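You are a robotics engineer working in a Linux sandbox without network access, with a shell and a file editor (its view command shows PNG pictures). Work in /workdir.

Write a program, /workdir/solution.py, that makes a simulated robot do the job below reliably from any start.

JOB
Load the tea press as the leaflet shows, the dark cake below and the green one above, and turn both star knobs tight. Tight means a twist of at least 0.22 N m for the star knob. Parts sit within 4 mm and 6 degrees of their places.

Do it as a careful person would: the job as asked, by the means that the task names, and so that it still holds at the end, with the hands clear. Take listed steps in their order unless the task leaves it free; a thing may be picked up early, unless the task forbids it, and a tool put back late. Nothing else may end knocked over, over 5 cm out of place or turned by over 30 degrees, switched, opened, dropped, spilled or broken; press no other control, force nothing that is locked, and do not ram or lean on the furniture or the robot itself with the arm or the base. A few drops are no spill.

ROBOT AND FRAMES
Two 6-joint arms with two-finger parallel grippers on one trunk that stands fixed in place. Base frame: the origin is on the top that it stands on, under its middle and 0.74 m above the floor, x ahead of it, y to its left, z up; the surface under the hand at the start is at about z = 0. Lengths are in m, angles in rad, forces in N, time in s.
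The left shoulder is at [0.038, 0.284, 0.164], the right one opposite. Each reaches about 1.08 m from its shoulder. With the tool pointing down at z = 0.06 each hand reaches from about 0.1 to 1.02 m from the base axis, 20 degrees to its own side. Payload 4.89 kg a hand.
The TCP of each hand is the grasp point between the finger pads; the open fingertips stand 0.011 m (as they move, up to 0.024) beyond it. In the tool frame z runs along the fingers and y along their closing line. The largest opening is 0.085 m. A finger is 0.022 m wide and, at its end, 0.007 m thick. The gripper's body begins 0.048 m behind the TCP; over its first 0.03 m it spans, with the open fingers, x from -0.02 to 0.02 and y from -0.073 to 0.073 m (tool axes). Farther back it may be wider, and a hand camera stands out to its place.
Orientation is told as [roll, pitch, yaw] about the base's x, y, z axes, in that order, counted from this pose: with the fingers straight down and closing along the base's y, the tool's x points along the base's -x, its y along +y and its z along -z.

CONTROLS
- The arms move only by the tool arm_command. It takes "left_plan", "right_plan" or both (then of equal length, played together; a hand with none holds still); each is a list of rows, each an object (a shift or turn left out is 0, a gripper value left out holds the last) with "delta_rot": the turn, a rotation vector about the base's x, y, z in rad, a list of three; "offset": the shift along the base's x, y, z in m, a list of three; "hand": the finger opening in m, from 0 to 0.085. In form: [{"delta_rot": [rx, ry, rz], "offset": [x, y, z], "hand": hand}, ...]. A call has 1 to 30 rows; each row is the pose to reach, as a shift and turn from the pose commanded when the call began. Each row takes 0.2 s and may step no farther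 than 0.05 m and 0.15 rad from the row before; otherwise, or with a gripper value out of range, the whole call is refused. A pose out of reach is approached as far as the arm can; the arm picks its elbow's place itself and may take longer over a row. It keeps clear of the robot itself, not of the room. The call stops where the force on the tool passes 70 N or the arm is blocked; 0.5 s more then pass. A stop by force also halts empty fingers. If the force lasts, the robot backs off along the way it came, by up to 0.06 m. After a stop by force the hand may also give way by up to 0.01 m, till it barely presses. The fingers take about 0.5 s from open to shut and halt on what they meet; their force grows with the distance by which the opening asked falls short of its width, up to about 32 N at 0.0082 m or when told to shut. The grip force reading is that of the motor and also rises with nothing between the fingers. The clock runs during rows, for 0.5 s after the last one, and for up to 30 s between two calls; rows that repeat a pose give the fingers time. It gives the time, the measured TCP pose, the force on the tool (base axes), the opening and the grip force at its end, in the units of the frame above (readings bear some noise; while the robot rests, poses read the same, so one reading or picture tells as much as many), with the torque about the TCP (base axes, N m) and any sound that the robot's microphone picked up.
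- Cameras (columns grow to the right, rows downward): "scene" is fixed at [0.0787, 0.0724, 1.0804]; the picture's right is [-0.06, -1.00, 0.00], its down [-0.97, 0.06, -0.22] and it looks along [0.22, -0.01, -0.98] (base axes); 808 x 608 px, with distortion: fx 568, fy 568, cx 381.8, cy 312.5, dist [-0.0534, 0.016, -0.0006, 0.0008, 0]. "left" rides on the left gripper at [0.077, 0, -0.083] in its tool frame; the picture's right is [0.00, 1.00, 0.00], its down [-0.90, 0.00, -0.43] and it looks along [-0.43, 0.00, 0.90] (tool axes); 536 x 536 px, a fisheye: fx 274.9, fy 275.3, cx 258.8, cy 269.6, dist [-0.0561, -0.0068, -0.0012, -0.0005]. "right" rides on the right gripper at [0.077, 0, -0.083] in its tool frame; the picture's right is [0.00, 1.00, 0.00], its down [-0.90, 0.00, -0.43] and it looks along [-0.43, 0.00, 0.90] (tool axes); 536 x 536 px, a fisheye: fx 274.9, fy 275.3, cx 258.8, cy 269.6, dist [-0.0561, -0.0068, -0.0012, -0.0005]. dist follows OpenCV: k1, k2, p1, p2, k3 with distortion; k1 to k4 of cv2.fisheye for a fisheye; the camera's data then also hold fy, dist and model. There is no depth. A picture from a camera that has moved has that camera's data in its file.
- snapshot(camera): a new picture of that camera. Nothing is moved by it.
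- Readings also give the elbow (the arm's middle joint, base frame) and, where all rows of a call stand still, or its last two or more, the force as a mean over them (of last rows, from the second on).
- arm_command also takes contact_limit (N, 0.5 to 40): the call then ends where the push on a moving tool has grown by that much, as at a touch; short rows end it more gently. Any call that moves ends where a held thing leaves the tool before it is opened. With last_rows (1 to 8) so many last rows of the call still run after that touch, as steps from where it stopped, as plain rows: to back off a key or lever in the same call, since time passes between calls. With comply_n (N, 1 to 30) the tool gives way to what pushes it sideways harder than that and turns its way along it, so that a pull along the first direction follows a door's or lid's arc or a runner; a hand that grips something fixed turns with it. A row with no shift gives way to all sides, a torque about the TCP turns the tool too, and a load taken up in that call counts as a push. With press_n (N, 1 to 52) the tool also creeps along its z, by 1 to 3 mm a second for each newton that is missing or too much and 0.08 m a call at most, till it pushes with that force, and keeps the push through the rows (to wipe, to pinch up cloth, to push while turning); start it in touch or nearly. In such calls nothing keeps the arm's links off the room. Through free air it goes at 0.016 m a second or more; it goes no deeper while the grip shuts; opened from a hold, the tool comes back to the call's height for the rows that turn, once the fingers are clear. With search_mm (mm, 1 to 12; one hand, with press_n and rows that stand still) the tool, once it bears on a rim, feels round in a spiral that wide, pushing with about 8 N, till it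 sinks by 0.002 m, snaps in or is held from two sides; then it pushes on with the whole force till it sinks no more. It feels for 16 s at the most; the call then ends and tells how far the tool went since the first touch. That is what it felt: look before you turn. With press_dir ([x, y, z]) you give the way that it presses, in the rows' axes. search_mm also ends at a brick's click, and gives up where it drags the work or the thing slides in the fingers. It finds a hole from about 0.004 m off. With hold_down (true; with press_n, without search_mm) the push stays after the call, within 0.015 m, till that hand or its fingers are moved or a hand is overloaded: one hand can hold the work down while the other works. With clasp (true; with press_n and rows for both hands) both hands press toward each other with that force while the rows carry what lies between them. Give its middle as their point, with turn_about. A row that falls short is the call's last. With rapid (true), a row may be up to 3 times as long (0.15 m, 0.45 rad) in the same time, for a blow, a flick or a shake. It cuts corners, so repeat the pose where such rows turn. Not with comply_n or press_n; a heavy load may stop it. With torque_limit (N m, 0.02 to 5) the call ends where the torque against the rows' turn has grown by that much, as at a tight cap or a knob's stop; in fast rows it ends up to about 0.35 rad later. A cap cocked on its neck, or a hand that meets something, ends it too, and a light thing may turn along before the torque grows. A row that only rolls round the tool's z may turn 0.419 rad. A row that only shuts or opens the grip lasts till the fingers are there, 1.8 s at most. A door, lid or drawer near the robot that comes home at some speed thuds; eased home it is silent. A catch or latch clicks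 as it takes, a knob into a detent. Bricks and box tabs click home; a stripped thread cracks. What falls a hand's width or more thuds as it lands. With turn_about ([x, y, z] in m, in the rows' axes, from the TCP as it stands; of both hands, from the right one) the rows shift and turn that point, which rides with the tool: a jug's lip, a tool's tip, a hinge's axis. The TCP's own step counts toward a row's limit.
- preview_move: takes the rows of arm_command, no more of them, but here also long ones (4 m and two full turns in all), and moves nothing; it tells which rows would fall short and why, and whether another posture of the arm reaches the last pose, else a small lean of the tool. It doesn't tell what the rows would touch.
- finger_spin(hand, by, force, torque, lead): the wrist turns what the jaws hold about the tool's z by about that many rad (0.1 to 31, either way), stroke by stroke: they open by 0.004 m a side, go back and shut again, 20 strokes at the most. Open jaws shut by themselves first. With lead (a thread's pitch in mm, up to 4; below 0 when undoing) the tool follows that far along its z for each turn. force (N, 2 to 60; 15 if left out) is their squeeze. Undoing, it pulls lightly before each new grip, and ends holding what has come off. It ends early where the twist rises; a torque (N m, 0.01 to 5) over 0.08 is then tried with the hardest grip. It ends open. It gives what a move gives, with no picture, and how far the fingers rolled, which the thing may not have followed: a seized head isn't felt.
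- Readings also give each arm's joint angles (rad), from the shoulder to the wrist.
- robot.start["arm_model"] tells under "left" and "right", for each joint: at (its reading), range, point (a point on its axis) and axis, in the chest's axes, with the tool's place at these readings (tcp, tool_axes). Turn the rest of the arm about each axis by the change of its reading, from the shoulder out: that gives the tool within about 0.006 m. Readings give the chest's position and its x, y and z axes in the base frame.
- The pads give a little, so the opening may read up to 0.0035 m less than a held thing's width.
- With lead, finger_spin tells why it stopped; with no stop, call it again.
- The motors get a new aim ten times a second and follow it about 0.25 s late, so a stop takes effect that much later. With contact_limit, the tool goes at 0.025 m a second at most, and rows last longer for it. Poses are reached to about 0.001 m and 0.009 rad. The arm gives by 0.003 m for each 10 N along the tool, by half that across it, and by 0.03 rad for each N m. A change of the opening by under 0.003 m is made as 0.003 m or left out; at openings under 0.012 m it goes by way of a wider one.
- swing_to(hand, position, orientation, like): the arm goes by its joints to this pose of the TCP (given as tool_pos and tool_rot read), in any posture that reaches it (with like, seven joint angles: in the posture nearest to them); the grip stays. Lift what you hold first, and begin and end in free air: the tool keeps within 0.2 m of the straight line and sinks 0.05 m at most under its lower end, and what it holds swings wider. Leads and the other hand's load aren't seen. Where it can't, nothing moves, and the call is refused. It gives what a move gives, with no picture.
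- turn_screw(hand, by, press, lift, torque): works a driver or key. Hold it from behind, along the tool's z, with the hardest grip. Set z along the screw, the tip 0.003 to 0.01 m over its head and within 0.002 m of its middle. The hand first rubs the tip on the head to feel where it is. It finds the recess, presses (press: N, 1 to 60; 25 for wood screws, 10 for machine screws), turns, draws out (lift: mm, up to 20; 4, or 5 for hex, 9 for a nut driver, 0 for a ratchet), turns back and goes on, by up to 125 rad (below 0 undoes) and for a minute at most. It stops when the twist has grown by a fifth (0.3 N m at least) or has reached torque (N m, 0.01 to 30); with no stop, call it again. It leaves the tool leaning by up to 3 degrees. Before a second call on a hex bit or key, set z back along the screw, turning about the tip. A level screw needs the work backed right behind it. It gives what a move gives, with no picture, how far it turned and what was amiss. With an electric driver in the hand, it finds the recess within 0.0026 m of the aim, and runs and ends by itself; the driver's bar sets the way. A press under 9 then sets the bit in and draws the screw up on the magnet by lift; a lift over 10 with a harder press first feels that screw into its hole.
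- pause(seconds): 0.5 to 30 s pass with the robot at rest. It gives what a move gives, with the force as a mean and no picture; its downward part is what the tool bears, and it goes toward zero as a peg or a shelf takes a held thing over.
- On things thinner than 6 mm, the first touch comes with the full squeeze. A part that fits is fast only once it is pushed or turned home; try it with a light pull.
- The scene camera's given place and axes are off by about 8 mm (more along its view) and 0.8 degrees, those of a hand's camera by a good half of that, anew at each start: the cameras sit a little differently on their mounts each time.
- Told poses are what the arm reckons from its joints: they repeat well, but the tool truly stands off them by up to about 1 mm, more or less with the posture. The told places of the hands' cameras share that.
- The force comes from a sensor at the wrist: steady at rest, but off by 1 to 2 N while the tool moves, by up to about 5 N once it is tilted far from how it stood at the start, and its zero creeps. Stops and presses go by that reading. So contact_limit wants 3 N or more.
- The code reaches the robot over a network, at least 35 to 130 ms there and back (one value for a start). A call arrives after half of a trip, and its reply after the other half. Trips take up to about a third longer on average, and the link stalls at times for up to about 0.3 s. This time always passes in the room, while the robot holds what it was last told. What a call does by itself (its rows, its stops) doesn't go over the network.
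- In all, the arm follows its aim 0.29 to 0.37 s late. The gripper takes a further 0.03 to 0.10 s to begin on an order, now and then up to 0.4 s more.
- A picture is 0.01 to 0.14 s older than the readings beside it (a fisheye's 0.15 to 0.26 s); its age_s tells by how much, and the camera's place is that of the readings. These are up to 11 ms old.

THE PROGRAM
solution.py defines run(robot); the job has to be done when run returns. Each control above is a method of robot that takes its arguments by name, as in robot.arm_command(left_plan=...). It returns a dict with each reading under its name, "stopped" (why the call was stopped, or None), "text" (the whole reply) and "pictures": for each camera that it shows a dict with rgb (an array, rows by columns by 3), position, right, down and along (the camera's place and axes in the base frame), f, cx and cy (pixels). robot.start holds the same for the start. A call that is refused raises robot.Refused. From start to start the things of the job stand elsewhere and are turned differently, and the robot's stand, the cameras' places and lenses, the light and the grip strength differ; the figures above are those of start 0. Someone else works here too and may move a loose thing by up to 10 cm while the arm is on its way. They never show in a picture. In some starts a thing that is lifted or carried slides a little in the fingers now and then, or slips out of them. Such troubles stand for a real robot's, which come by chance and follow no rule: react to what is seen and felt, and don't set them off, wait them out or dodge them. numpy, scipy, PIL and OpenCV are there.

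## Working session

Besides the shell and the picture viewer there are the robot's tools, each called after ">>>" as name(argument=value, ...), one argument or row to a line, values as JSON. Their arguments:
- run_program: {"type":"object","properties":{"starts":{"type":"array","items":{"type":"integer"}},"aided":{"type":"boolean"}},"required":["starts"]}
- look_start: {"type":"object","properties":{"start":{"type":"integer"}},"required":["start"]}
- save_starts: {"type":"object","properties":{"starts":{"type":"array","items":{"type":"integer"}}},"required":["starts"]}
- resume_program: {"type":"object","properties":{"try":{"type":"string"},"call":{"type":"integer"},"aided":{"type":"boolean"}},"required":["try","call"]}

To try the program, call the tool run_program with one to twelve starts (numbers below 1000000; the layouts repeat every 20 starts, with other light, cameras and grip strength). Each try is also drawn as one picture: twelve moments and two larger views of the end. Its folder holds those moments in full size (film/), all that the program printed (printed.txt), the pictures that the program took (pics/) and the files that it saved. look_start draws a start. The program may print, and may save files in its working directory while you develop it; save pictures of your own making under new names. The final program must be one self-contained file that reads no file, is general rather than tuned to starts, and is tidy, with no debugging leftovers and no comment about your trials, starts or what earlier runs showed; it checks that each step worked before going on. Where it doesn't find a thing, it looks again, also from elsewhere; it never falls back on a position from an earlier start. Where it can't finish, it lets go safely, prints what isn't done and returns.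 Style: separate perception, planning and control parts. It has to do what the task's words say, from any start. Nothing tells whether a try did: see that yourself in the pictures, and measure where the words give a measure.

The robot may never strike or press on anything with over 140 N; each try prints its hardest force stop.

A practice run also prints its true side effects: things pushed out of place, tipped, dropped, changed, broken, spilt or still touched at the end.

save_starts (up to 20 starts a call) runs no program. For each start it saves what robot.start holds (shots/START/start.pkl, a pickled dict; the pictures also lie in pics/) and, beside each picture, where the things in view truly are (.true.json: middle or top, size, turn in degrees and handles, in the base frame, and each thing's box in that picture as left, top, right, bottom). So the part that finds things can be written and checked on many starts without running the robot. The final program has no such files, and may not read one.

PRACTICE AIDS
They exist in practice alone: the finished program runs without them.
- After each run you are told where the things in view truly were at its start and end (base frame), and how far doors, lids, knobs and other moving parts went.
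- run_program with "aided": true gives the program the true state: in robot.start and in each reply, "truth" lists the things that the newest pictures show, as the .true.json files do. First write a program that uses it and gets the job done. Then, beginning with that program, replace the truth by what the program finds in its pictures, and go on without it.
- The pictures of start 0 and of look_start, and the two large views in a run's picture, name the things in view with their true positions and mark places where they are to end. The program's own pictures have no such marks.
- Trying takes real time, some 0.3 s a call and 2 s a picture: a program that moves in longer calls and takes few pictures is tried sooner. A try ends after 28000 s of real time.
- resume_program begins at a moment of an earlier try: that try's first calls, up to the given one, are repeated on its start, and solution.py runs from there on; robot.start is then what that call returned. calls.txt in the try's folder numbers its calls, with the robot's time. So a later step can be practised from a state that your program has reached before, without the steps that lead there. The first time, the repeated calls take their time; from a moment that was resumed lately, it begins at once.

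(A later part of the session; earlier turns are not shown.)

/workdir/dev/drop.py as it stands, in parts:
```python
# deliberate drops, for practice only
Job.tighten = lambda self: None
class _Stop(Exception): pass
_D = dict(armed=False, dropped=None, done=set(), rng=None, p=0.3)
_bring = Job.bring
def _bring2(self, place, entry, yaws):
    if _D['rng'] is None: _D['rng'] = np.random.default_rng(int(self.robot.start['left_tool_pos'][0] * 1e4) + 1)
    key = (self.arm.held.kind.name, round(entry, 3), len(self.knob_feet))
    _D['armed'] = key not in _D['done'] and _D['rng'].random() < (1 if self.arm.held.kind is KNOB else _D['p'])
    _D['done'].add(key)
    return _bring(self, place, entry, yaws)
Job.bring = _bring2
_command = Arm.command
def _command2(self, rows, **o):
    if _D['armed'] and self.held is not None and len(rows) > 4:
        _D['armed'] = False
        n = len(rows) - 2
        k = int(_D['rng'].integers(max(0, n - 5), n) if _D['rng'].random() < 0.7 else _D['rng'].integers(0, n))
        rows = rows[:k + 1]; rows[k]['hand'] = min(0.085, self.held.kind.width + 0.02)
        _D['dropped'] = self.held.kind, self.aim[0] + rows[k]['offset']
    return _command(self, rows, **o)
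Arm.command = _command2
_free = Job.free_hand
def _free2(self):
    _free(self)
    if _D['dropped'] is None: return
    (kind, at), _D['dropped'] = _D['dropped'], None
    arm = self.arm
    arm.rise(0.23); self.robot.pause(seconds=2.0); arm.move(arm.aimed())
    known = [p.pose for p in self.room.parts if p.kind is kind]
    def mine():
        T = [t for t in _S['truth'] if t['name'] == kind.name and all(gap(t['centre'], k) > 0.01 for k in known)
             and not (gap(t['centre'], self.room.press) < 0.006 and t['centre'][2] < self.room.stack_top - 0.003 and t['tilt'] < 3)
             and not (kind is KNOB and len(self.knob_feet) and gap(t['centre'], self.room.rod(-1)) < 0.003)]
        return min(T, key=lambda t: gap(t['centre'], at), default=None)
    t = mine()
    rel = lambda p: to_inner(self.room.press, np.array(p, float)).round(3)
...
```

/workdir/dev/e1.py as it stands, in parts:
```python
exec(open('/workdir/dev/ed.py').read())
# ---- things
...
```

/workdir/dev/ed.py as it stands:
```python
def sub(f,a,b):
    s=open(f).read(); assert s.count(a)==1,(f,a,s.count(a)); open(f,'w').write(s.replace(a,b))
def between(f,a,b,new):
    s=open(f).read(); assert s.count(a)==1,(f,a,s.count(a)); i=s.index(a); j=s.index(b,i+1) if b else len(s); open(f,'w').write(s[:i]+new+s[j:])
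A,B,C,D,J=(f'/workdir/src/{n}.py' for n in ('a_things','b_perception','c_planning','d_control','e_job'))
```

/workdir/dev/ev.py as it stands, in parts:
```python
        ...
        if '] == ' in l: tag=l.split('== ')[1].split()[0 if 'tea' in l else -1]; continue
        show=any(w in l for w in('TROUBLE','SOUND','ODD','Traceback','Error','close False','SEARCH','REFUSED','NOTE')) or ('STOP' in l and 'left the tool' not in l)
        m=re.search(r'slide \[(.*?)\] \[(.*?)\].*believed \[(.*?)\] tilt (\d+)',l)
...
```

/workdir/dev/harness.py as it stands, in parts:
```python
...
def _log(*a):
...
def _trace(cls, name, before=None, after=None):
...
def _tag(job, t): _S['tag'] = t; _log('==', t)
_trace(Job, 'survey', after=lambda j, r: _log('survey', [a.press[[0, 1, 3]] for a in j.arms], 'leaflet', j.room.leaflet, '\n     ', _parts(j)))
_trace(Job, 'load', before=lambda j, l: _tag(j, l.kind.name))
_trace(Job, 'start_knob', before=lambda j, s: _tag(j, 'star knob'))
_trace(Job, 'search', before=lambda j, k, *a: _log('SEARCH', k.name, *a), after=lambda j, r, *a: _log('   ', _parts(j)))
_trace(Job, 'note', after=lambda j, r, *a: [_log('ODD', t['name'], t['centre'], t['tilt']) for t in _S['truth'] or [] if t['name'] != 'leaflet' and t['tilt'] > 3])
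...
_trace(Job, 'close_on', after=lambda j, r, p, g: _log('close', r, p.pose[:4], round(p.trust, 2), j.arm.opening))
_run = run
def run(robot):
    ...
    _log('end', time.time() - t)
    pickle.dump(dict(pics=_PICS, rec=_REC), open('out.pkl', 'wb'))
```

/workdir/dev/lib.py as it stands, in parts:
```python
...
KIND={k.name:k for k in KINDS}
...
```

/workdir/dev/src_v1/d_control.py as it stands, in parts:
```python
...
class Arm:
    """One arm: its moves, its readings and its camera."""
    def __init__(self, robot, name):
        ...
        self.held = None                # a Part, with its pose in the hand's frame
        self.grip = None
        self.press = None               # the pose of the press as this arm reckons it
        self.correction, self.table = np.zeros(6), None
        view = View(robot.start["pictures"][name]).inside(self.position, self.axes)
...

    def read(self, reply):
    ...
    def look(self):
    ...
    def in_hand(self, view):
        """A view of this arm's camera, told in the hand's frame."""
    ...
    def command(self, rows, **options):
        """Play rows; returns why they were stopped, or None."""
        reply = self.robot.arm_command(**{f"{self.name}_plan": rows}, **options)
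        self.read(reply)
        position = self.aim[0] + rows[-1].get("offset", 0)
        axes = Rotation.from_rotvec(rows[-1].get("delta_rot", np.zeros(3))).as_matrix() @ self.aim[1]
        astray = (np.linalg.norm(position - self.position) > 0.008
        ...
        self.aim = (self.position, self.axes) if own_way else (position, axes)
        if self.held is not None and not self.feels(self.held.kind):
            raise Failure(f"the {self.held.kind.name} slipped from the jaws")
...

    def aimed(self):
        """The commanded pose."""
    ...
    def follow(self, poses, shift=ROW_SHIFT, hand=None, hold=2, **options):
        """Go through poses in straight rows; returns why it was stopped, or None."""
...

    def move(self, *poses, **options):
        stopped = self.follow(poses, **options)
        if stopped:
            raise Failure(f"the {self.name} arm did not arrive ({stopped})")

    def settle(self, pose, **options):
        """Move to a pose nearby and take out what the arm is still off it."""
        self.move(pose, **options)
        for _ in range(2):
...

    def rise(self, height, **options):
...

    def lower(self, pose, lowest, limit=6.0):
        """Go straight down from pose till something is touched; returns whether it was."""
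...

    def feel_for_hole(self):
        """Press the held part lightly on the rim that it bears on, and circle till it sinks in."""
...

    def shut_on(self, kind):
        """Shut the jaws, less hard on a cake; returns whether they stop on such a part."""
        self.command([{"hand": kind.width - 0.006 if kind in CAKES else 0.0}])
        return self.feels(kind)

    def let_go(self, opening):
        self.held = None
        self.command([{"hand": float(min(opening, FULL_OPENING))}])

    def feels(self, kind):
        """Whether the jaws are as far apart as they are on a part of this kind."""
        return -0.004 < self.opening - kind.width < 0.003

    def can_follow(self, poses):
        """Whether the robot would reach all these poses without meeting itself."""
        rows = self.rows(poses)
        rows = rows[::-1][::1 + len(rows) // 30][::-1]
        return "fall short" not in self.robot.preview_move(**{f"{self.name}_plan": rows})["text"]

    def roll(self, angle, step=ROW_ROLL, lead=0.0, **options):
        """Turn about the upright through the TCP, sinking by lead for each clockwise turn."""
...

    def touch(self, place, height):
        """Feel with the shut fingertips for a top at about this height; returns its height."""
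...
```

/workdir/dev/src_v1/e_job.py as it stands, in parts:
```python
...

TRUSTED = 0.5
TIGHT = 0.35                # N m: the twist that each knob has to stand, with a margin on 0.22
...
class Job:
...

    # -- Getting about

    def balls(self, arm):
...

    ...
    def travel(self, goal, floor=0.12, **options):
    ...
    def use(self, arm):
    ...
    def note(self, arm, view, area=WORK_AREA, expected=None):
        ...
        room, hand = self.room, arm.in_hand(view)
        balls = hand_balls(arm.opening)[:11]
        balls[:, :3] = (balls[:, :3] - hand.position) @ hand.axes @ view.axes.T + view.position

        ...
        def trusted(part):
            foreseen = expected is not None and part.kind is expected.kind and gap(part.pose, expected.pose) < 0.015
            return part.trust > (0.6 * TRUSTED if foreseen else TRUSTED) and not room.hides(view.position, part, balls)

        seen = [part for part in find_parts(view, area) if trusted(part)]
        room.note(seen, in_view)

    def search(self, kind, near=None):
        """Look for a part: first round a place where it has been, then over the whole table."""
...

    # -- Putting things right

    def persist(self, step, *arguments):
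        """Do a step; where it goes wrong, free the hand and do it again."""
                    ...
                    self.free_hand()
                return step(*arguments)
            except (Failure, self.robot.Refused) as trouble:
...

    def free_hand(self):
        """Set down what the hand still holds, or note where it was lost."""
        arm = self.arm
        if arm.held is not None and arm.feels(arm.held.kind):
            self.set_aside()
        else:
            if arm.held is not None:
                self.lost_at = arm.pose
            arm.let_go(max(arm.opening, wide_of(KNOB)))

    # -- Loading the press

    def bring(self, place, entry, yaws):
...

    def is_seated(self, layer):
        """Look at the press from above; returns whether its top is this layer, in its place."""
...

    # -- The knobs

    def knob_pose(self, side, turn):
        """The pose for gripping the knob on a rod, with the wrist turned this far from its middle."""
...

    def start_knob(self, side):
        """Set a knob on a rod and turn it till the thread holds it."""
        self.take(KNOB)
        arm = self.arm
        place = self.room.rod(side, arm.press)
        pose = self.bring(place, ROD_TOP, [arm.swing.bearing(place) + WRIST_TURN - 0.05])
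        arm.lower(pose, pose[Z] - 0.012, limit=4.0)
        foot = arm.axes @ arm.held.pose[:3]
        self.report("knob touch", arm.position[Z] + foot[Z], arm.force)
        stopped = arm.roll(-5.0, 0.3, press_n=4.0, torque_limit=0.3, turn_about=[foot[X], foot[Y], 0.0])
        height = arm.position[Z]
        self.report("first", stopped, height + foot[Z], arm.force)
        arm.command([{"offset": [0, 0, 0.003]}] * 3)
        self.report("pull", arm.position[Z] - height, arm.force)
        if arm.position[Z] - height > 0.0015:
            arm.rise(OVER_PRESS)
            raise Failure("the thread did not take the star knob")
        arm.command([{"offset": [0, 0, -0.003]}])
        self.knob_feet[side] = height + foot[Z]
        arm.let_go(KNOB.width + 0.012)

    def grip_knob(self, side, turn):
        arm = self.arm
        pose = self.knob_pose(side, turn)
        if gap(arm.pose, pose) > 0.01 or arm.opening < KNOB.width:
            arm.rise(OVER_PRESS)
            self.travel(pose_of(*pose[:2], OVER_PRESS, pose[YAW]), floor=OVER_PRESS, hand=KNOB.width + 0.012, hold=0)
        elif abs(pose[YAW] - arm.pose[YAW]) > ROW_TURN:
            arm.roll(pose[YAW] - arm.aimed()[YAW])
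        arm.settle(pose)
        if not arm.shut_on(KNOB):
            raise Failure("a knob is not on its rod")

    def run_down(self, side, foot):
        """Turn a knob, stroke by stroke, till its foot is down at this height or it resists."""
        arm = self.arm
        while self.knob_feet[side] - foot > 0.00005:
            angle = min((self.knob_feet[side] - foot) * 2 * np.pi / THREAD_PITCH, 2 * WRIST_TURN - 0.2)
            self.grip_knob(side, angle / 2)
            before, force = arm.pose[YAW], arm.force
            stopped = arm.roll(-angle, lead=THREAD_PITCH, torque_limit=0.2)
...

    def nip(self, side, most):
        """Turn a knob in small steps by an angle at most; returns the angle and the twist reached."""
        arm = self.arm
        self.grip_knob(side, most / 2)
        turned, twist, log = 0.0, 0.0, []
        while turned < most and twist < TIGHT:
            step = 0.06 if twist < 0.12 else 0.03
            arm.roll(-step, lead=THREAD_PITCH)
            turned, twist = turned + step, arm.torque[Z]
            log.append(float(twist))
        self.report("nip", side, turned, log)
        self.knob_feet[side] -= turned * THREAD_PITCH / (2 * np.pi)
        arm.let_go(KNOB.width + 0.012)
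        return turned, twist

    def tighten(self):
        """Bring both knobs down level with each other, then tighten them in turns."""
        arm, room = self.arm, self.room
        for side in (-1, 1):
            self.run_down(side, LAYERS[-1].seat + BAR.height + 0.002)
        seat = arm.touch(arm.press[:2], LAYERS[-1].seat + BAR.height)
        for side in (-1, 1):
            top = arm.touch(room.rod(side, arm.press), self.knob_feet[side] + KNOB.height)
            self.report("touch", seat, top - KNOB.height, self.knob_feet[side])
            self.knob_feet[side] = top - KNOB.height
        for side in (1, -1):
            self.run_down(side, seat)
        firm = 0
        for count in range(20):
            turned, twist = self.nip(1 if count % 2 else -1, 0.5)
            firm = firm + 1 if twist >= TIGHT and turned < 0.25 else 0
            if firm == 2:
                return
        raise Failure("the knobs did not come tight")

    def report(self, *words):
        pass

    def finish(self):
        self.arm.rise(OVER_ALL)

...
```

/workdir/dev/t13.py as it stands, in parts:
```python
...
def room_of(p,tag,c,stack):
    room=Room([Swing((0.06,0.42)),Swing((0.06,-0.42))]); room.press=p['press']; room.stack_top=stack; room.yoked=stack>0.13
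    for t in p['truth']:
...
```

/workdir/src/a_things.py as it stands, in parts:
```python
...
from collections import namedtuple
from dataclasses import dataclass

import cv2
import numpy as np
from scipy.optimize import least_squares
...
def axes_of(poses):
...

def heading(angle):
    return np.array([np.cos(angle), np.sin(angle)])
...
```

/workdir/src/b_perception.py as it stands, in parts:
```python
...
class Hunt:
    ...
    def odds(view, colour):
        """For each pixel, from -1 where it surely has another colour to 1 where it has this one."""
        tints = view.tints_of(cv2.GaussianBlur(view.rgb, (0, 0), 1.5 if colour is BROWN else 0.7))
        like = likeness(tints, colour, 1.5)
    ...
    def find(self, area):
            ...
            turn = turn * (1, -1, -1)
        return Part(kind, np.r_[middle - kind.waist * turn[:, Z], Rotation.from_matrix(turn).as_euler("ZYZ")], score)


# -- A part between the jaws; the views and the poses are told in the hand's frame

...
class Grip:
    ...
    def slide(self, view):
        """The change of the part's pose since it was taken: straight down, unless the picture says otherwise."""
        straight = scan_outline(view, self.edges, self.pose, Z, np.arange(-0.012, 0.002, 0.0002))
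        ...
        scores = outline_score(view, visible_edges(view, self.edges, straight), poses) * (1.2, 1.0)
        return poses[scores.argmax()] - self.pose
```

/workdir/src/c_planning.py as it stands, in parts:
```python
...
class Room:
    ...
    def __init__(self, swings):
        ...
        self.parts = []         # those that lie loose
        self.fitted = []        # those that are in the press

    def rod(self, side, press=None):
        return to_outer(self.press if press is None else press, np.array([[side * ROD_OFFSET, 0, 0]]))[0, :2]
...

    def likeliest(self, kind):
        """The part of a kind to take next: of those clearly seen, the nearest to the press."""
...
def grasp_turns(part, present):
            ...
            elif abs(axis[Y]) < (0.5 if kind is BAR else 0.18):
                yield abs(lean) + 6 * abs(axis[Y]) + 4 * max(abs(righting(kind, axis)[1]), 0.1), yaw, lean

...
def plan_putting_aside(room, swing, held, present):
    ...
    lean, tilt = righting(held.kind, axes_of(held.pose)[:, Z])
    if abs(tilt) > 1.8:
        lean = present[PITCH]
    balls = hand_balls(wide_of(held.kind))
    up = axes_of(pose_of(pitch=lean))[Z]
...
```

```bash
cd /workdir; cat > dev/e2.py <<'E'
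exec(open('/workdir/dev/ed.py').read())
# ---- control
sub(D,'''        self.grip = None
''','''        self.grip = None
        self.asked = self.least = FULL_OPENING      # the opening last asked for; the least while a part is held
''')
sub(D,'''        self.read(reply)
        position = self.aim''','''        self.read(reply)
        self.asked = rows[0].get("hand", self.asked)
        position = self.aim''')
sub(D,"if self.held is not None and not self.feels(self.held.kind):","if self.held is not None and self.opening < self.least:")
between(D,"    def move(self","    def settle",'''    def move(self, *poses, **options):
        stopped = self.follow(poses, **options)
        if stopped == "fell short" and np.linalg.norm(self.position - poses[-1][:3]) < 0.03:
            stopped = self.follow(poses[-1:])
        if stopped:
            raise Failure(f"the {self.name} arm did not arrive ({stopped})")

''')
between(D,"    def lower(self","    def feel_for_hole",'''    def creep(self, goal, limit=6.0):
        """Go slowly toward a pose till something is touched; returns whether it was."""
        return self.follow([goal], shift=0.004, hold=0, contact_limit=limit) is not None

    def lower(self, lowest, limit=6.0):
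        """Go straight down till something is touched; returns whether it was."""
        goal = self.aimed()
        goal[Z] = lowest
        return self.creep(goal, limit)

''')
between(D,"    def shut_on","    def can_follow",'''    def shut_on(self, kind):
        """Shut the jaws, less hard on a cake; returns whether they stop on such a part."""
        self.command([{"hand": kind.width - 0.006 if kind in CAKES else 0.0}])
        self.least = self.opening - 0.0035
        return -0.004 < self.opening - kind.width < 0.005

    def still_holds(self):
        """Whether the jaws, given time to shut, still stop on something."""
        self.least = 0.0
        self.command([{}] * 3)
        self.least = self.opening - 0.0035
        return self.opening > self.asked + 0.003

    def let_go(self, opening):
        self.held = None
        self.command([{"hand": float(min(opening, FULL_OPENING))}])

''')
sub(D,"self.least = 0.0\n","self.least = -np.inf\n")
between(D,"    def touch(self",None,'''    def touch(self, place, height, margin=0.008):
        """Feel with the shut fingertips for a top within a margin of this height; returns its height."""
        pose = self.swing.unwound(pose_of(*place, height + fingertip(0.0) + margin, self.press[YAW] - np.pi / 2))
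        self.rise(OVER_PRESS)
        self.move(pose_of(*place, OVER_PRESS, pose[YAW]), hand=0.0, hold=0)
        self.move(pose, hold=1)
        if self.lower(pose[Z] - margin - 0.008, limit=4.0):
            self.command([{}] * 4, press_n=5.0)
        return self.position[Z] - fingertip(0.0)
''')
# ---- job
between(J,"TRUSTED = 0.5","    # -- Getting about",'''TRUSTED, FOUND = 0.5, 0.55      # the least trust in a part that stands upright, and in one that was hunted
TIGHT = 0.35                    # N m: the twist that each knob has to stand, with a margin on 0.22
ATTEMPTS, TAKES = 5, 8          # for each step, and for each taking within it


class Job:
    """The steps of the job, each of which checks its own result."""

    def __init__(self, robot):
        self.robot = robot
        self.arms = [Arm(robot, "left"), Arm(robot, "right")]
        self.room = Room([arm.swing for arm in self.arms])
        self.arm = self.arms[0]
        self.lost_at = None             # where the part that is wanted next was last seen or felt
        self.offset = np.zeros(2)       # of the top of the stack from the press's axis
        self.knobs = {}                 # the knob on each rod

''')
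sub(J,'''        balls = hand_balls(arm.opening)[:11]
''','''        balls = hand_balls(arm.opening)[:-7]
''')
between(J,"    def search(self","    # -- Putting things right",'''    def views_round(self, place):
        """Views of a place from three sides, by the first hand that can take them."""
        inward = heading(direction_of(self.room.press - pose_of(*place[:2])))
        for arm in sorted(self.arms, key=lambda arm: (arm.swing.polar(place)[0] > 0.8, arm is not self.arm)):
            self.use(arm)
            bearing, views = arm.swing.bearing(place), []
            for turn in sorted((-1.8, 0.0, 1.8), reverse=bool(arm.pose[YAW] > bearing)):
                options = (self.look_from(*(place[:2] + shift * inward), 0.22, bearing + turn)
                           for shift in (0.0, 0.06, 0.12, 0.2))
                views += islice(filter(None, options), 1)
            if len(views) > 1:
                return views
        return []

    def examine(self, kind, place):
        """Look for a part that has been near a place and may lie in any way; returns it or None."""
        room = self.room
        distance = partial(room.distance, solids=room.solids())
        for _ in range(3):
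            views = self.views_round(place)
            for view in views:
                self.note(self.arm, view)
            part = Hunt(views, kind, distance).find(area_round(place, 0.25)) if views else None
            self.report("NOTE hunt", part and (part.middle, np.degrees(part.pose[3:5]), round(part.trust, 2)))
            if part is None or part.trust < 0.7 * FOUND:
                return None
            if gap(part.middle, place) < 0.08:
                break
            place = part.middle
        if part.trust < FOUND:
            return None
        room.note([part], lambda old: False)
        return part if part in room.parts else None

    def search(self, kind):
        """The part of a kind to take next: one that was lost, else one that is known, else any on the table."""
        room = self.room
        part = self.lost_at is not None and self.examine(kind, self.lost_at)
        self.lost_at = None
        if part or room.likeliest(kind):
            return part or room.likeliest(kind)
        places = [(0.2, 0.0, 0.24, -1.57), (0.17, -0.2, 0.24, -1.57), (0.36, 0.12, 0.24, 0.0), (0.42, 0.36, 0.24, 0.0),
                  (0.58, 0.45, OVER_ALL, 0.0), (0.58, 0.1, OVER_ALL, 0.0), (0.25, 0.15, 0.24, 2.5)]
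        views = []
        for arm in sorted(self.arms, key=lambda arm: arm is not self.arm):
            self.use(arm)
            for view in (view for place in places for view in self.sweep([place])):
                views.append(view)
                self.note(arm, view)
                if room.likeliest(kind):
                    return room.likeliest(kind)
        for place in Hunt(views, kind, partial(room.distance, solids=room.solids())).places(WORK_AREA, 4):
            part = self.examine(kind, place) or room.likeliest(kind)
            if part:
                return part
        raise Failure(f"no {kind.name} was found")

    def lose(self, part):
        """No longer rely on where a part was seen."""
        self.room.parts = [other for other in self.room.parts if other is not part]
        self.lost_at = part.middle

    # -- Taking a part

    def reach(self, plan, opening):
        """Bring a hand near the best pose that a plan offers for either arm; returns that pose or None."""
        ways = [(cost - 0.8 * (arm is self.arm), pose, arm) for arm in self.arms for cost, pose in plan(arm)]
        for _, pose, arm in sorted(ways, key=lambda way: way[0])[:40]:
            self.use(arm)
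            route = self.route(arm, backed(pose, LOOK_RISE), 0.09)
            if arm.can_follow(route + [pose]):
                arm.move(*route, hand=opening)
                return pose
        return None

    def take(self, kind):
        """Find a part of this kind, stand it upright if need be, grasp it and lift it."""
        misses = 0
        for _ in range(TAKES):
            part = self.search(kind)
            grasp = None
            if misses < 2 or part.upright:
                grasp = self.reach(lambda arm: plan_grasps(self.room, arm.swing, part, arm.pose), wide_of(kind))
            if grasp is None:
                misses = 0
                self.drag(part)
                continue
            if part.upright:
                part, grasp = self.confirm(part, grasp)
            if part is None:
                continue
            if not self.close_on(part, grasp):
                misses += 1
            elif part.upright and not grasp[PITCH]:
                return
            else:
                self.set_aside()
        raise Failure(f"the {kind.name} could not be taken")

    def confirm(self, part, grasp):
        """Look at a part from just above; returns it and its grasp as they now are, unless it has moved."""
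        arm, room, kind = self.arm, self.room, part.kind
        self.note(arm, arm.look(), area_round(part.pose, 0.2), part)
        seen = min((other for other in room.parts if other.kind is kind and other is not part),
                   key=lambda other: gap(other.pose, part.pose), default=None)
        if seen is None or gap(seen.pose, part.pose) > 0.12:
            self.lose(part)
            room.doubt(part)
            return None, None
        room.parts = [other for other in room.parts if other is not part]
        period = {BAR: np.pi, KNOB: np.pi / 6}.get(kind)
        grasp = grasp_pose(seen, grasp[YAW] + (wrap(seen.pose[YAW] - part.pose[YAW], period) if period else 0.0),
                           grasp[PITCH])
        if (gap(seen.pose, part.pose) > 0.015 or not arm.swing.reaches(grasp)
                or approach_clearance(room, arm.swing, seen, grasp, wide_of(kind)) < LEAST_GAP):
            return None, None
        return seen, grasp

    def close_on(self, part, grasp):
        """Come down on a part, shut the jaws and lift it; returns whether the hand has it."""
        arm, kind = self.arm, part.kind
        arm.settle(backed(grasp, 0.03 if part.upright else 0.06), shift=0.02)
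        if not arm.creep(grasp, limit=8.0) and arm.shut_on(kind):
            if part.upright and not grasp[PITCH]:
                arm.held = self.sight_in_hand(part)
            else:
                arm.held = Part(kind, pose_within(arm.pose, part.pose))
        if arm.held is None:
            self.lose(part)
            arm.let_go(wide_of(kind))
            arm.move(backed(grasp, LOOK_RISE), hold=0)
            return False
        self.room.parts.remove(part)
        arm.move(backed(grasp + pose_of(z=LIFT / 3), LIFT * 2 / 3), hold=0)
        return True

    def sight_in_hand(self, part):
        """Look at the upright part that the jaws have shut on; returns it in the hand's frame, if it is there."""
        arm, kind = self.arm, part.kind
        spin = part.pose[YAW] - arm.pose[YAW] if kind is KNOB else 0.0
        expected = pose_of(*to_inner(arm.pose, part.pose[:3]) * (1, 0, 1), spin=spin)
        view = arm.in_hand(arm.look())
        seen = fit_grasped_part(view, kind, expected)
        shift = seen.pose[X] - expected[X]
        self.report("grasped", shift, seen.trust)
        if abs(shift) > 0.004:
            return None
        arm.grip = Grip(view, seen)
        return Part(kind, expected + pose_of(shift / 2))

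    def check_grip(self):
        """Look how the part now sits in the jaws, and allow for it."""
        arm = self.arm
        slide = arm.grip.slide(arm.in_hand(arm.look()))
        self.report("slide", slide[:3], slide[4:])
        arm.held.pose[Z] += slide[Z]
        if abs(slide[X]) > 0.0015 or abs(slide[PITCH]) > 0.06:
            raise Failure(f"the {arm.held.kind.name} turned in the jaws")

    def set_aside(self):
        """Set the held part down on a free spot of the table, as upright as the hand can."""
        arm, held = self.arm, self.arm.held
        for pose in plan_putting_aside(self.room, arm.swing, held, arm.pose):
            route = self.route(arm, pose + pose_of(z=0.025), 0.08)
            if arm.can_follow(route + [pose]):
                break
        else:
            raise Failure(f"there is no place to set the {held.kind.name} down")
        arm.move(*route)
        arm.lower(pose[Z] - 0.012)
        self.lost_at = to_outer(arm.pose, held.middle[None])[0]
        arm.let_go(wide_of(held.kind))
        arm.move(backed(arm.aimed() + pose_of(z=0.005), LOOK_RISE), hold=0)

    def drag(self, part):
        """Draw a part that the jaws can't get round into the open, with the shut fingertips on its top."""
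        shift = drag_shift(self.room, part)
        start = self.reach(lambda arm: plan_drags(self.room, arm.swing, part, shift), 0.0)
        self.lose(part)
        if start is None:
            self.room.doubt(part)
            raise Failure(f"the {part.kind.name} is out of reach")
        arm = self.arm
        arm.move(backed(start, 0.015), shift=0.02)
        arm.creep(start, limit=4.0) or arm.lower(start[Z] - 0.008, limit=4.0)
        arm.slide(shift, press=part.kind is not RING)
        arm.move(backed(arm.aimed(), LOOK_RISE), hold=0)

''')
between(J,"    def free_hand","    # -- Loading the press",'''    def free_hand(self):
        """Set down what the hand still holds, or note where it was lost."""
        arm = self.arm
        if arm.held is None:
            if arm.opening > 0.01:
                arm.let_go(arm.opening + 0.012)
        elif arm.still_holds():
            self.set_aside()
        else:
            self.lost_at, arm.held = arm.pose, None

''')
between(J,"    def is_seated","    # -- The knobs",'''    def lost_near(self, place):
        return self.lost_at is not None and gap(self.lost_at, place) < 0.08

    def sight_on_press(self, kind, pose):
        """Look at the press from above; returns the part of this kind that stands at a pose, or None."""
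        arm = self.arm
        self.travel(arm.swing.unwound(pose_of(*pose[:2], OVER_PRESS, arm.pose[YAW])), OVER_PRESS, hand=wide_of(kind))
        part = fit_part(arm.look(), kind, pose, 0.004)
        self.report("seated", part.pose[:2] - pose[:2], part.trust)
        return part if part.trust > TRUSTED and (kind in CAKES or gap(part.pose, pose) < 0.004) else None

    def fell_into_place(self, layer):
        """The part of a layer, if it was lost over the press and looks and feels as if it sits in its place."""
        arm, kind = self.arm, layer.kind
        if not (self.lost_near(arm.press) and self.sight_on_press(kind, arm.press + pose_of(z=layer.seat))):
            return None
        rim = 0.024 * heading(arm.press[YAW] + np.pi / 2) * (kind is RING)
        top = arm.touch(arm.press[:2] + rim, layer.seat + kind.height, margin=0.025)
        self.report("NOTE felt top", top - layer.seat - kind.height)
        if abs(top - layer.seat - kind.height) > 0.003:
            return None
        return self.sight_on_press(kind, arm.press + pose_of(z=layer.seat))

    def load(self, layer):
        """Put the next part of the leaflet into the press."""
        part = self.fell_into_place(layer)
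        if part is None:
            self.take(layer.kind)
            self.insert(layer)
            part = self.sight_on_press(layer.kind, self.arm.press + pose_of(z=layer.seat))
        if part is None:
            self.lost_at = self.room.press
            raise Failure(f"the {layer.kind.name} is not in its place")
        if layer.kind not in CAKES:
            self.offset = part.pose[:2] - self.arm.press[:2]
        self.room.fitted.append(part)
        self.lost_at = None

    def insert(self, layer):
        """Lower the held part into its place and let it go."""
        arm, kind = self.arm, layer.kind

        def home():
            """The hand's height when the part is seated, or when the fingers round a cake meet the ring."""
            return layer.entry + fingertip(kind.width) if kind in CAKES else layer.seat - arm.held.pose[Z]

        place = arm.press[:2] + (0 if kind is BAR else self.offset / 2)
        yaws = arm.press[YAW] + np.arange(0, 2 * np.pi - 0.01, np.pi if kind is BAR else np.pi / 12)
        above = self.bring(place, layer.entry, yaws)
        arm.lower(home() - 0.005)
        self.report("lower", kind.name, arm.position[Z] - home(), arm.force)
        if arm.position[Z] > home() + 0.0025:
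            self.check_grip()
        if arm.position[Z] > home() + 0.0025:
            arm.feel_for_hole()
            self.report("NOTE felt", arm.position - above[:3], arm.position[Z] - home(), arm.force)
            arm.lower(home() - 0.005)
            self.report("NOTE lower", kind.name, arm.position[Z] - home(), arm.force)
        if arm.position[Z] > home() + 0.0025:
            arm.rise(above[Z] + 0.015)
            raise Failure(f"the {kind.name} did not go in")
        arm.let_go(kind.width + 0.012)
        arm.rise(OVER_PRESS, hand=wide_of(kind))

''')
between(J,"    def knob_pose","    def nip(",'''    def start_knob(self, side):
        """Set a knob on a rod and turn it till the thread holds it."""
        place = self.room.rod(side, self.arm.press)
        knob = self.lost_near(place) and self.sight_on_press(KNOB, pose_of(*place, ROD_TOP - 0.001))
        if knob:
            self.grip_knob(side, knob.pose[Z], WRIST_TURN - 0.05)
            self.arm.held = Part(KNOB, pose_of(z=-KNOB.tip - fingertip(KNOB.width)))
        else:
            self.take(KNOB)
            place = self.room.rod(side, self.arm.press)
            above = self.bring(place, ROD_TOP, [self.arm.swing.bearing(place) + WRIST_TURN - 0.05])
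            self.arm.lower(above[Z] - 0.012, limit=4.0)
        arm, self.lost_at = self.arm, None
        foot = arm.axes @ arm.held.pose[:3]
        self.report("knob touch", arm.position[Z] + foot[Z], arm.force)
        arm.roll(-5.0, 0.3, press_n=4.0, torque_limit=0.3, turn_about=[foot[X], foot[Y], 0.0])
        height = arm.position[Z]
        self.report("first", height + foot[Z], arm.force)
        arm.command([{"offset": [0, 0, 0.003]}] * 3)
        self.report("pull", arm.position[Z] - height, arm.force)
        if arm.position[Z] - height > 0.0015:
            arm.rise(OVER_PRESS)
            raise Failure("the thread did not take the star knob")
        arm.command([{"offset": [0, 0, -0.003]}])
        self.knobs[side] = Part(KNOB, pose_of(*place, height + foot[Z]))
        self.room.fitted.append(self.knobs[side])
        arm.let_go(KNOB.width + 0.012)

    def grip_knob(self, side, foot, turn):
        """Grip the knob on a rod, with the wrist turned this far from its middle."""
        arm = self.arm
        place = self.room.rod(side, arm.press)
        pose = pose_of(*place, foot + KNOB.tip + fingertip(KNOB.width), arm.swing.bearing(place) + turn)
        if gap(arm.pose, pose) > 0.01 or arm.opening < KNOB.width:
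            arm.rise(OVER_PRESS)
            self.travel(pose_of(*place, OVER_PRESS, pose[YAW]), OVER_PRESS, hand=KNOB.width + 0.012, hold=0)
        elif abs(pose[YAW] - arm.pose[YAW]) > ROW_TURN:
            arm.roll(pose[YAW] - arm.aimed()[YAW])
        arm.settle(pose)
        if not arm.shut_on(KNOB):
            raise Failure("a knob is not on its rod")

    def run_down(self, side, foot):
        """Turn a knob, stroke by stroke, till its foot is down at this height or it resists."""
        arm, knob = self.arm, self.knobs[side]
        while knob.pose[Z] - foot > 0.00005:
            angle = min((knob.pose[Z] - foot) * 2 * np.pi / THREAD_PITCH, 2 * WRIST_TURN - 0.2)
            self.grip_knob(side, knob.pose[Z], angle / 2)
            before = arm.pose[YAW]
            stopped = arm.roll(-angle, lead=THREAD_PITCH, torque_limit=0.2)
            knob.pose[Z] -= (before - arm.pose[YAW]) * THREAD_PITCH / (2 * np.pi)
            self.report("stroke", side, angle, stopped, knob.pose[Z], arm.force, arm.torque[Z])
            arm.let_go(KNOB.width + 0.012)
            if stopped:
                return

''')
between(J,"    def nip(",None,'''    def nip(self, side, most):
        """Turn a knob in small steps by an angle at most; returns the angle and the twist reached."""
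        arm, knob = self.arm, self.knobs[side]
        self.grip_knob(side, knob.pose[Z], most / 2)
        turned, twist = 0.0, 0.0
        while turned < most and twist < TIGHT:
            step = 0.06 if twist < 0.12 else 0.03
            arm.roll(-step, lead=THREAD_PITCH)
            turned, twist = turned + step, arm.torque[Z]
            self.report("nip", side, turned, twist)
        knob.pose[Z] -= turned * THREAD_PITCH / (2 * np.pi)
        arm.let_go(KNOB.width + 0.012)
        return turned, twist

    def tighten(self):
        """Bring both knobs down level with each other, then tighten them in turns."""
        arm, room = self.arm, self.room
        for side in (-1, 1):
            self.run_down(side, BAR_TOP + 0.002)
        seat = arm.touch(arm.press[:2], BAR_TOP)
        if abs(seat - BAR_TOP) > 0.004:
            raise Failure("the yoke bar does not rest on the cap")
        for side, knob in self.knobs.items():
            self.report("touch", seat, knob.pose[Z])
            knob.pose[Z] = arm.touch(room.rod(side, arm.press), knob.pose[Z] + KNOB.height) - KNOB.height
            self.report("touch", seat, knob.pose[Z])
        for side in (1, -1):
            self.run_down(side, seat)
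        firm = 0
        for count in range(20):
            turned, twist = self.nip(1 if count % 2 else -1, 0.5)
            firm = firm + 1 if twist >= TIGHT and turned < 0.25 else 0
            if firm == 2:
                return
        raise Failure("the knobs did not come tight")

    def withdraw(self):
        """Leave the hand empty and clear of everything."""
        self.free_hand()
        self.arm.rise(OVER_ALL)


def run(robot):
    job = Job(robot)
    steps = [("finding the press and its parts", job.survey)]
    steps += [(f"putting in the {layer.kind.name}", partial(job.load, layer)) for layer in LAYERS]
    steps += [("setting a star knob on its rod", partial(job.start_knob, side)) for side in (-1, 1)]
    steps += [("tightening the knobs", job.tighten)]
    try:
        while steps:
            job.persist(steps[0][1])
            del steps[0]
    except Failure as trouble:
        print(f"Stopped because {trouble}.  Not done:", "; ".join(name for name, _ in steps))
    try:
        job.persist(job.withdraw)
    except Failure as trouble:
        print(f"The hand could not be withdrawn because {trouble}.")
''')
sub(J,"    def persist(self, step, *arguments):","    def persist(self, step):")
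sub(J,"return step(*arguments)","return step()")
sub(J,"        seen = [part for part in find_parts(view, area) if trusted(part)]\n        room.note(seen, in_view)","        room.note([part for part in find_parts(view, area) if trusted(part)], in_view)")
sub(J,'''            return part.trust > (0.6 * TRUSTED if foreseen else TRUSTED) and not room.hides(view.position, part, balls)
''','''            least = 0.6 * TRUSTED if foreseen else max(TRUSTED, room.mistrust(part))
            return part.trust > least and not room.hides(view.position, part, balls)
''')
sub(C,"    def likeliest(self, kind):",'''    def doubt(self, part):
        """Remember a sighting that came to nothing."""
        self.doubted.append(part)

    def mistrust(self, part):
        """The trust that a part needs where the like of it has come to nothing before."""
        return max([0.0] + [old.trust + 0.05 for old in self.doubted
                            if old.kind is part.kind and gap(old.pose, part.pose) < 0.04])

    def likeliest(self, kind):''')
sub(C,"        self.fitted = []        # those that are in the press\n","        self.fitted = []        # those that are in the press\n        self.doubted = []\n")
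sub(D,"    def shut_on",'''    def slide(self, shift, press):
        """Shift slowly along the table, pressing down on what is under the fingertips if asked."""
        rows = [{"offset": (shift * share).tolist()} for share in np.linspace(0, 1, 13)]
        self.command(rows, **({"press_n": 6.0, "press_dir": [0, 0, -1]} if press else {"contact_limit": 10.0}))

    def shut_on''')
sub(A,"from dataclasses import dataclass\n","from dataclasses import dataclass\nfrom functools import partial\nfrom itertools import islice\n")
sub(A,"def heading(angle):",'''def pose_from(position, axes):
    """The pose with this place and these axes."""
    yaw = direction_of(axes[:, Z])
    pitch = np.arccos(np.clip(axes[Z, Z], -1, 1))
    return pose_of(*position, yaw, pitch, direction_of(axes[:, X] @ axes_of(pose_of(yaw=yaw, pitch=pitch))))


def pose_within(frame, pose):
    """A pose, told in the frame of another."""
    return pose_from(to_inner(frame, pose[:3]), axes_of(frame).T @ axes_of(pose))


def heading(angle):''')
between(B,"        return Part(kind, np.r_[middle - kind.waist","# -- A part between the jaws",'''        part = Part(kind, pose_from(middle - kind.waist * turn[:, Z], turn), score)
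        if self.stands(part):
            part.pose = pose_of(*middle[:2], 0.0, direction_of(turn[:, X]))
        return part

    def stands(self, part):
        """Whether a part is so near to upright on the table that nothing can be holding it up."""
        tilt, height = part.pose[PITCH], part.middle[Z] - part.kind.waist
        if self.distance(part.hull).min() > 0.005:
            return tilt < 0.4 and height < 0.012
        return tilt * part.kind.length < 0.005 and height < 0.004


''')
sub(B,"        tints = view.tints_of(cv2.GaussianBlur(view.rgb, (0, 0), 1.5 if colour is BROWN else 0.7))","        tints = view.tints_of(cv2.GaussianBlur(view.rgb, (0, 0), 1.2 if colour is BROWN else 0.7))")
sub(B,'''        """The change of the part's pose since it was taken: straight down, unless the picture says otherwise."""''','''        """The change of the part's pose since the last look: straight down, unless the picture says otherwise."""''')
sub(B,'''        return poses[scores.argmax()] - self.pose''','''        change = poses[scores.argmax()] - self.pose
        self.pose[Z] += change[Z]
        return change''')
E
python3 dev/e2.py
cat > mk.sh <<'E'
#!/bin/sh
cat src/a_things.py src/b_perception.py src/c_planning.py src/d_control.py src/e_job.py > src/prod.py
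if [ "$1" = final ]; then grep -v '^ *self\.report(' src/prod.py > solution.py; else cat src/prod.py dev/harness.py $2 $3 > solution.py; fi
python3 -m pyflakes src/prod.py 2>/dev/null; python3 -c "import ast;ast.parse(open('solution.py').read())"
E
./mk.sh final; sed -i 's/room.stack_top=stack; room.yoked=stack>0.13/room.fitted=fitted(p["press"],stack)/' dev/t13.py
cat >> dev/lib.py <<'E'
def fitted(press,top): return [Part(l.kind,press+pose_of(z=l.seat)) for l in LAYERS if l.seat+l.kind.height<top+0.003]
E
sed -i 's/        room.stack_top=max(\(.*\)); room.yoked.*/        room.fitted=fitted(press,max(\1)+0.003)/; s/\[:11\]/[:-7]/' dev/bench.py
python3 dev/t13.py
```

```text
021_start5 dark tea cake [ 1.3 -0.4 -0.5] [49.8 29.6] 0.7 2.0
021_start10 star knob [ 0.9 -3.3  3.9] [-79.7  54.6] 0.93 3.5
021_start12 plunger [ 1.6 -0.3  0. ] [159.5   0. ] 1.58 4.2
021_start16 mould ring [ 0.6 -0.1  1.4] [99.4 88.9] 1.05 3.2
021_start19 mould ring [2.2 0.7 6. ] [-129.5   11.9] 0.92 3.3
020_start10 star knob [ 45.5 -10.6   0.8] [ 45.2 174.3] 0.99 3.9
021_start18 star knob [138.9  33.8  -3.6] [ 18.8 177.7] 0.89 3.9
021_start5 yoke bar [ 2.1 -1.3  0. ] [131.1   0. ] 1.17 4.9
```

```bash
cd /workdir; python3 - <<'E'
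exec(open('dev/ed.py').read())
H='dev/harness.py'
between(H,"_trace(Job, 'search'","_run = run",'''_trace(Job, 'examine', before=lambda j, k, p: _log('EXAMINE', k.name, p[:2]))
_trace(Job, 'sweep', before=lambda j, p: len(p) == 1 and _log('SWEEP', j.arm.name))
_trace(Job, 'set_aside', before=lambda j, *a: _log('SET ASIDE', np.degrees(j.arm.held.pose[3:5])), after=lambda j, r: _log('NOTE aside', j.arm.name, j.lost_at, j.arm.pose[3:5]))
_trace(Job, 'drag', before=lambda j, p: _log('NOTE DRAG', p.middle), after=lambda j, r, p: _log('NOTE dragged', j.arm.pose[:5]))
_trace(Job, 'reach', after=lambda j, r, *a: _log('reach', j.arm.name, r if r is None else r[:5]))
_trace(Job, 'close_on', after=lambda j, r, p, g: _log('close', r, p.middle, round(p.trust, 2), 'lean', g[PITCH], j.arm.opening, '' if p.upright else 'NOTE odd'))
_find = Hunt.find
def _find2(self, area):
    t0 = time.time(); p = _find(self, area)
    T = [t for t in _S['truth'] or [] if t['name'] == self.kind.name]
    t = p and min(T, key=lambda t: gap(t['centre'], p.middle), default=None)
    _HUNTS.append(dict(n=_S['n'], kind=self.kind.name, area=area, solids=[tuple(s) for s in self.distance.keywords['solids']], leaflet=self.distance.func.__self__.leaflet, count=len(self.views), truth=T))
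    c = p and to_outer(p.pose, self.kind.height / 2 * UP[None])[0]
    _log('NOTE HUNT', p and f"{c.round(3)} tilt {np.degrees(p.pose[PITCH]):.0f} t{p.trust:.2f}", t and f"| err {((c - t['centre']) * 1e3).round(0)} true tilt {t['tilt']}", f'{time.time() - t0:.0f}s')
    return p
Hunt.find = _find2; _HUNTS = []
''')
sub(H,"dict(pics=_PICS, rec=_REC)","dict(pics=_PICS, rec=_REC, hunts=_HUNTS)")
sub(H,"before=lambda j, l: _tag(j, l.kind.name)","before=lambda j, l: _tag(j, l.kind.name)")
sub(J,'''            self.report("NOTE hunt", part and (part.middle, np.degrees(part.pose[3:5]), round(part.trust, 2)))\n''','')
open('dev/drop.py','w').write('''# deliberate drops, for practice only
Job.tighten = lambda self: None
_D = dict(armed=False, done=set(), rng=None, p={'star knob': 0.8, 'pressure cap': 0.8, 'yoke bar': 0.6})
def _drop(arm, rows):
    held, asked, arm.held = arm.held, arm.asked, None
    _command(arm, rows + [dict(rows[-1], hand=min(0.085, held.kind.width + 0.02))] if rows else [{'hand': min(0.085, held.kind.width + 0.02)}])
    _log('NOTE DROP', held.kind.name, 'at', to_inner(arm.press, arm.position).round(3), 'lean', arm.pose[PITCH])
    arm.held = held
    _command(arm, [{'hand': asked}])
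_bring = Job.bring
def _bring2(self, place, entry, yaws):
    if _D['rng'] is None: _D['rng'] = np.random.default_rng(int(self.robot.start['left_tool_pos'][0] * 1e4) + 2)
    rng, arm = _D['rng'], self.arm
    key = (arm.held.kind.name, round(entry, 3), len(self.knobs))
    armed = key not in _D['done'] and rng.random() < _D['p'].get(arm.held.kind.name, 0.3)
    _D['done'].add(key)
    if armed and arm.held.kind is not BAR and rng.random() < (0.7 if arm.held.kind.sided else 0.35):
        lean = rng.choice([-1.2, 1.2, 1.4])
        for yaw in rng.uniform(-3, 3, 12):
            pose = arm.swing.unwound(pose_of(*arm.pose[:2], 0.14, yaw, lean))
            route = self.route(arm, pose, 0.14)
            if arm.swing.reaches(pose) and self.room.clearance(arm.swing, pose[None], self.balls(arm), self.room.solids())[0] > 0.03 and arm.can_follow(route):
                arm.move(*route); _drop(arm, [])
    _D['armed'] = armed
    return _bring(self, place, entry, yaws)
Job.bring = _bring2
_command = Arm.command
def _command2(self, rows, **o):
    if _D['armed'] and self.held is not None and len(rows) > 4:
        _D['armed'] = False
        n = len(rows) - 2
        k = int(_D['rng'].integers(max(0, n - 5), n) if _D['rng'].random() < 0.8 else _D['rng'].integers(0, n))
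        _drop(self, rows[:k + 1])
    return _command(self, rows, **o)
Arm.command = _command2
''')
sub('dev/ev.py',"'SEARCH',","'SWEEP',")
E
./mk.sh dev dev/drop.py; cat > dev/t5.py <<'E'
exec(open('/workdir/dev/lib.py').read())
np.set_printoptions(precision=2,suppress=True,linewidth=200)
sw=[Swing([0.06,0.42]),Swing([0.06,-0.42])]
for s in range(20):
    T=json.load(open(f'shots/{s}/pics/000_scene.true.json'))['things']
    d=pickle.load(open(f'shots/{s}/start.pkl','rb'))
    room=Room(sw); room.press=find_press([View(p) for p in d['pictures'].values()])
    for t in T:
        if t['name']=='leaflet': a=np.radians(t['yaw']+90); room.leaflet=pose_of(*(t['centre'][:2]-0.096*heading(a)),0,a)
        else: room.parts.append(Part(KIND[t['name']],pose_of(*t['centre'][:2],0,np.radians(t['yaw']))))
    if room.press is None: print(s,'no press'); continue
    for p in room.parts:
        t0=time.time()
        w=sorted([(c,i,g) for i,x in enumerate(sw) for c,g in plan_grasps(room,x,p,x.parked())],key=lambda w:w[0])
        if not w or w[0][0]>3.5: print(s,p.kind.name,p.pose[:2],w and (round(w[0][0],1),w[0][1],w[0][2][3:5],round(approach_clearance(room,sw[w[0][1]],p,w[0][2],wide_of(p.kind)),3)),round(time.time()-t0,2))
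    if s<3:
        k=Part(KNOB,pose_of(0.3,-0.25,0.024,0,np.pi)); room.parts=[k]; t0=time.time()
        for it in range(3):
            c,i,g=min([(c,i,g) for i,x in enumerate(sw) for c,g in plan_grasps(room,x,k,x.parked())],key=lambda w:w[0])
            held=Part(KNOB,pose_within(g,k.pose)); room.parts=[]
            q=plan_putting_aside(room,sw[i],held,g)[0]
            k=Part(KNOB,pose_from(to_outer(q,held.pose[None,:3])[0],axes_of(q)@axes_of(held.pose))); room.parts=[k]
            print('  flip',i,g,q,np.degrees(k.pose[4]).round(),k.hull[:,2].min().round(4),round(time.time()-t0,1))
E
python3 dev/t5.py
```

```text
0 star knob [0.09 0.04] (np.float64(4.4), 1, array([0.96, 0.3 ]), np.float64(0.024)) 0.44
  flip 1 [ 0.29 -0.24  0.03 -0.52 -0.7   0.  ] [ 0.32 -0.24  0.03 -0.79  1.    0.  ] 83.0 -0.0 0.4
  flip 1 [ 0.3  -0.22  0.04 -0.79 -0.3   0.  ] [ 0.32 -0.24  0.03 -0.79  1.    0.  ] 8.0 -0.0 0.5
  flip 1 [ 0.31 -0.23  0.03 -0.79  0.    0.  ] [ 0.32 -0.24  0.03 -0.79  0.14  0.  ] 0.0 -0.0 0.9
1 dark tea cake [0.03 0.18] (np.float64(3.8), 0, array([-0.97,  0.3 ]), np.float64(0.052)) 0.73
  flip 1 [ 0.29 -0.24  0.03 -0.52 -0.7   0.  ] [ 0.32 -0.24  0.03 -0.79  1.    0.  ] 83.0 -0.0 0.4
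  flip 1 [ 0.3  -0.22  0.04 -0.79 -0.3   0.  ] [ 0.32 -0.24  0.03 -0.79  1.    0.  ] 8.0 -0.0 0.5
  flip 1 [ 0.31 -0.23  0.03 -0.79  0.    0.  ] [ 0.32 -0.24  0.03 -0.79  0.14  0.  ] 0.0 -0.0 0.9
2 yoke bar [0.11 0.03] (np.float64(9.4), 1, array([1.8 , 0.55]), np.float64(0.007)) 0.06
  flip 1 [ 0.29 -0.24  0.03 -0.52 -0.7   0.  ] [ 0.32 -0.24  0.03 -0.79  1.    0.  ] 83.0 -0.0 0.4
  flip 1 [ 0.3  -0.22  0.04 -0.79 -0.3   0.  ] [ 0.32 -0.24  0.03 -0.79  1.    0.  ] 8.0 -0.0 0.5
  flip 1 [ 0.31 -0.23  0.03 -0.79  0.    0.  ] [ 0.32 -0.24  0.03 -0.79  0.14  0.  ] 0.0 -0.0 1.0
5 plunger [0.07 0.17] (np.float64(3.8), 0, array([-0.97,  0.3 ]), np.float64(0.051)) 0.71
5 pressure cap [0.27 0.44] (np.float64(3.7), 0, array([0.87, 0.3 ]), np.float64(0.053)) 0.38
13 mould ring [0.36 0.01] (np.float64(6.5), 0, array([-3.06,  0.  ]), np.float64(0.006)) 1.19
13 pressure cap [0.18 0.37] (np.float64(4.8), 1, array([ 2.27, -0.3 ]), np.float64(0.028)) 0.43
15 dark tea cake [0.1  0.03] (np.float64(4.4), 0, array([-2.27, -0.3 ]), np.float64(0.023)) 0.87
16 yoke bar [ 0.21 -0.03] (np.float64(4.9), 1, array([1.83, 0.  ]), np.float64(0.007)) 0.07
17 yoke bar [0.46 0.06] (np.float64(5.8), 0, array([-1.82,  0.  ]), np.float64(0.006)) 0.09
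```

```bash
cd /workdir; python3 - <<'E'
exec(open('dev/ed.py').read())
sub(C,'''                yield abs(lean) + 6 * abs(axis[Y]) + 4 * max(abs(righting(kind, axis)[1]), 0.1), yaw, lean''','''                last_lean, tilt = righting(kind, axis)
                yield lean ** 2 + last_lean ** 2 + 6 * abs(axis[Y]) + 6 * abs(tilt), yaw, lean''')
sub(C,'''    if abs(tilt) > 1.8:
        lean = present[PITCH]
''','''    if abs(tilt) > 1.8:
        lean, tilt = present[PITCH], LEANS[1]
''')
E
./mk.sh dev dev/drop.py
```

```text
(no output)
```

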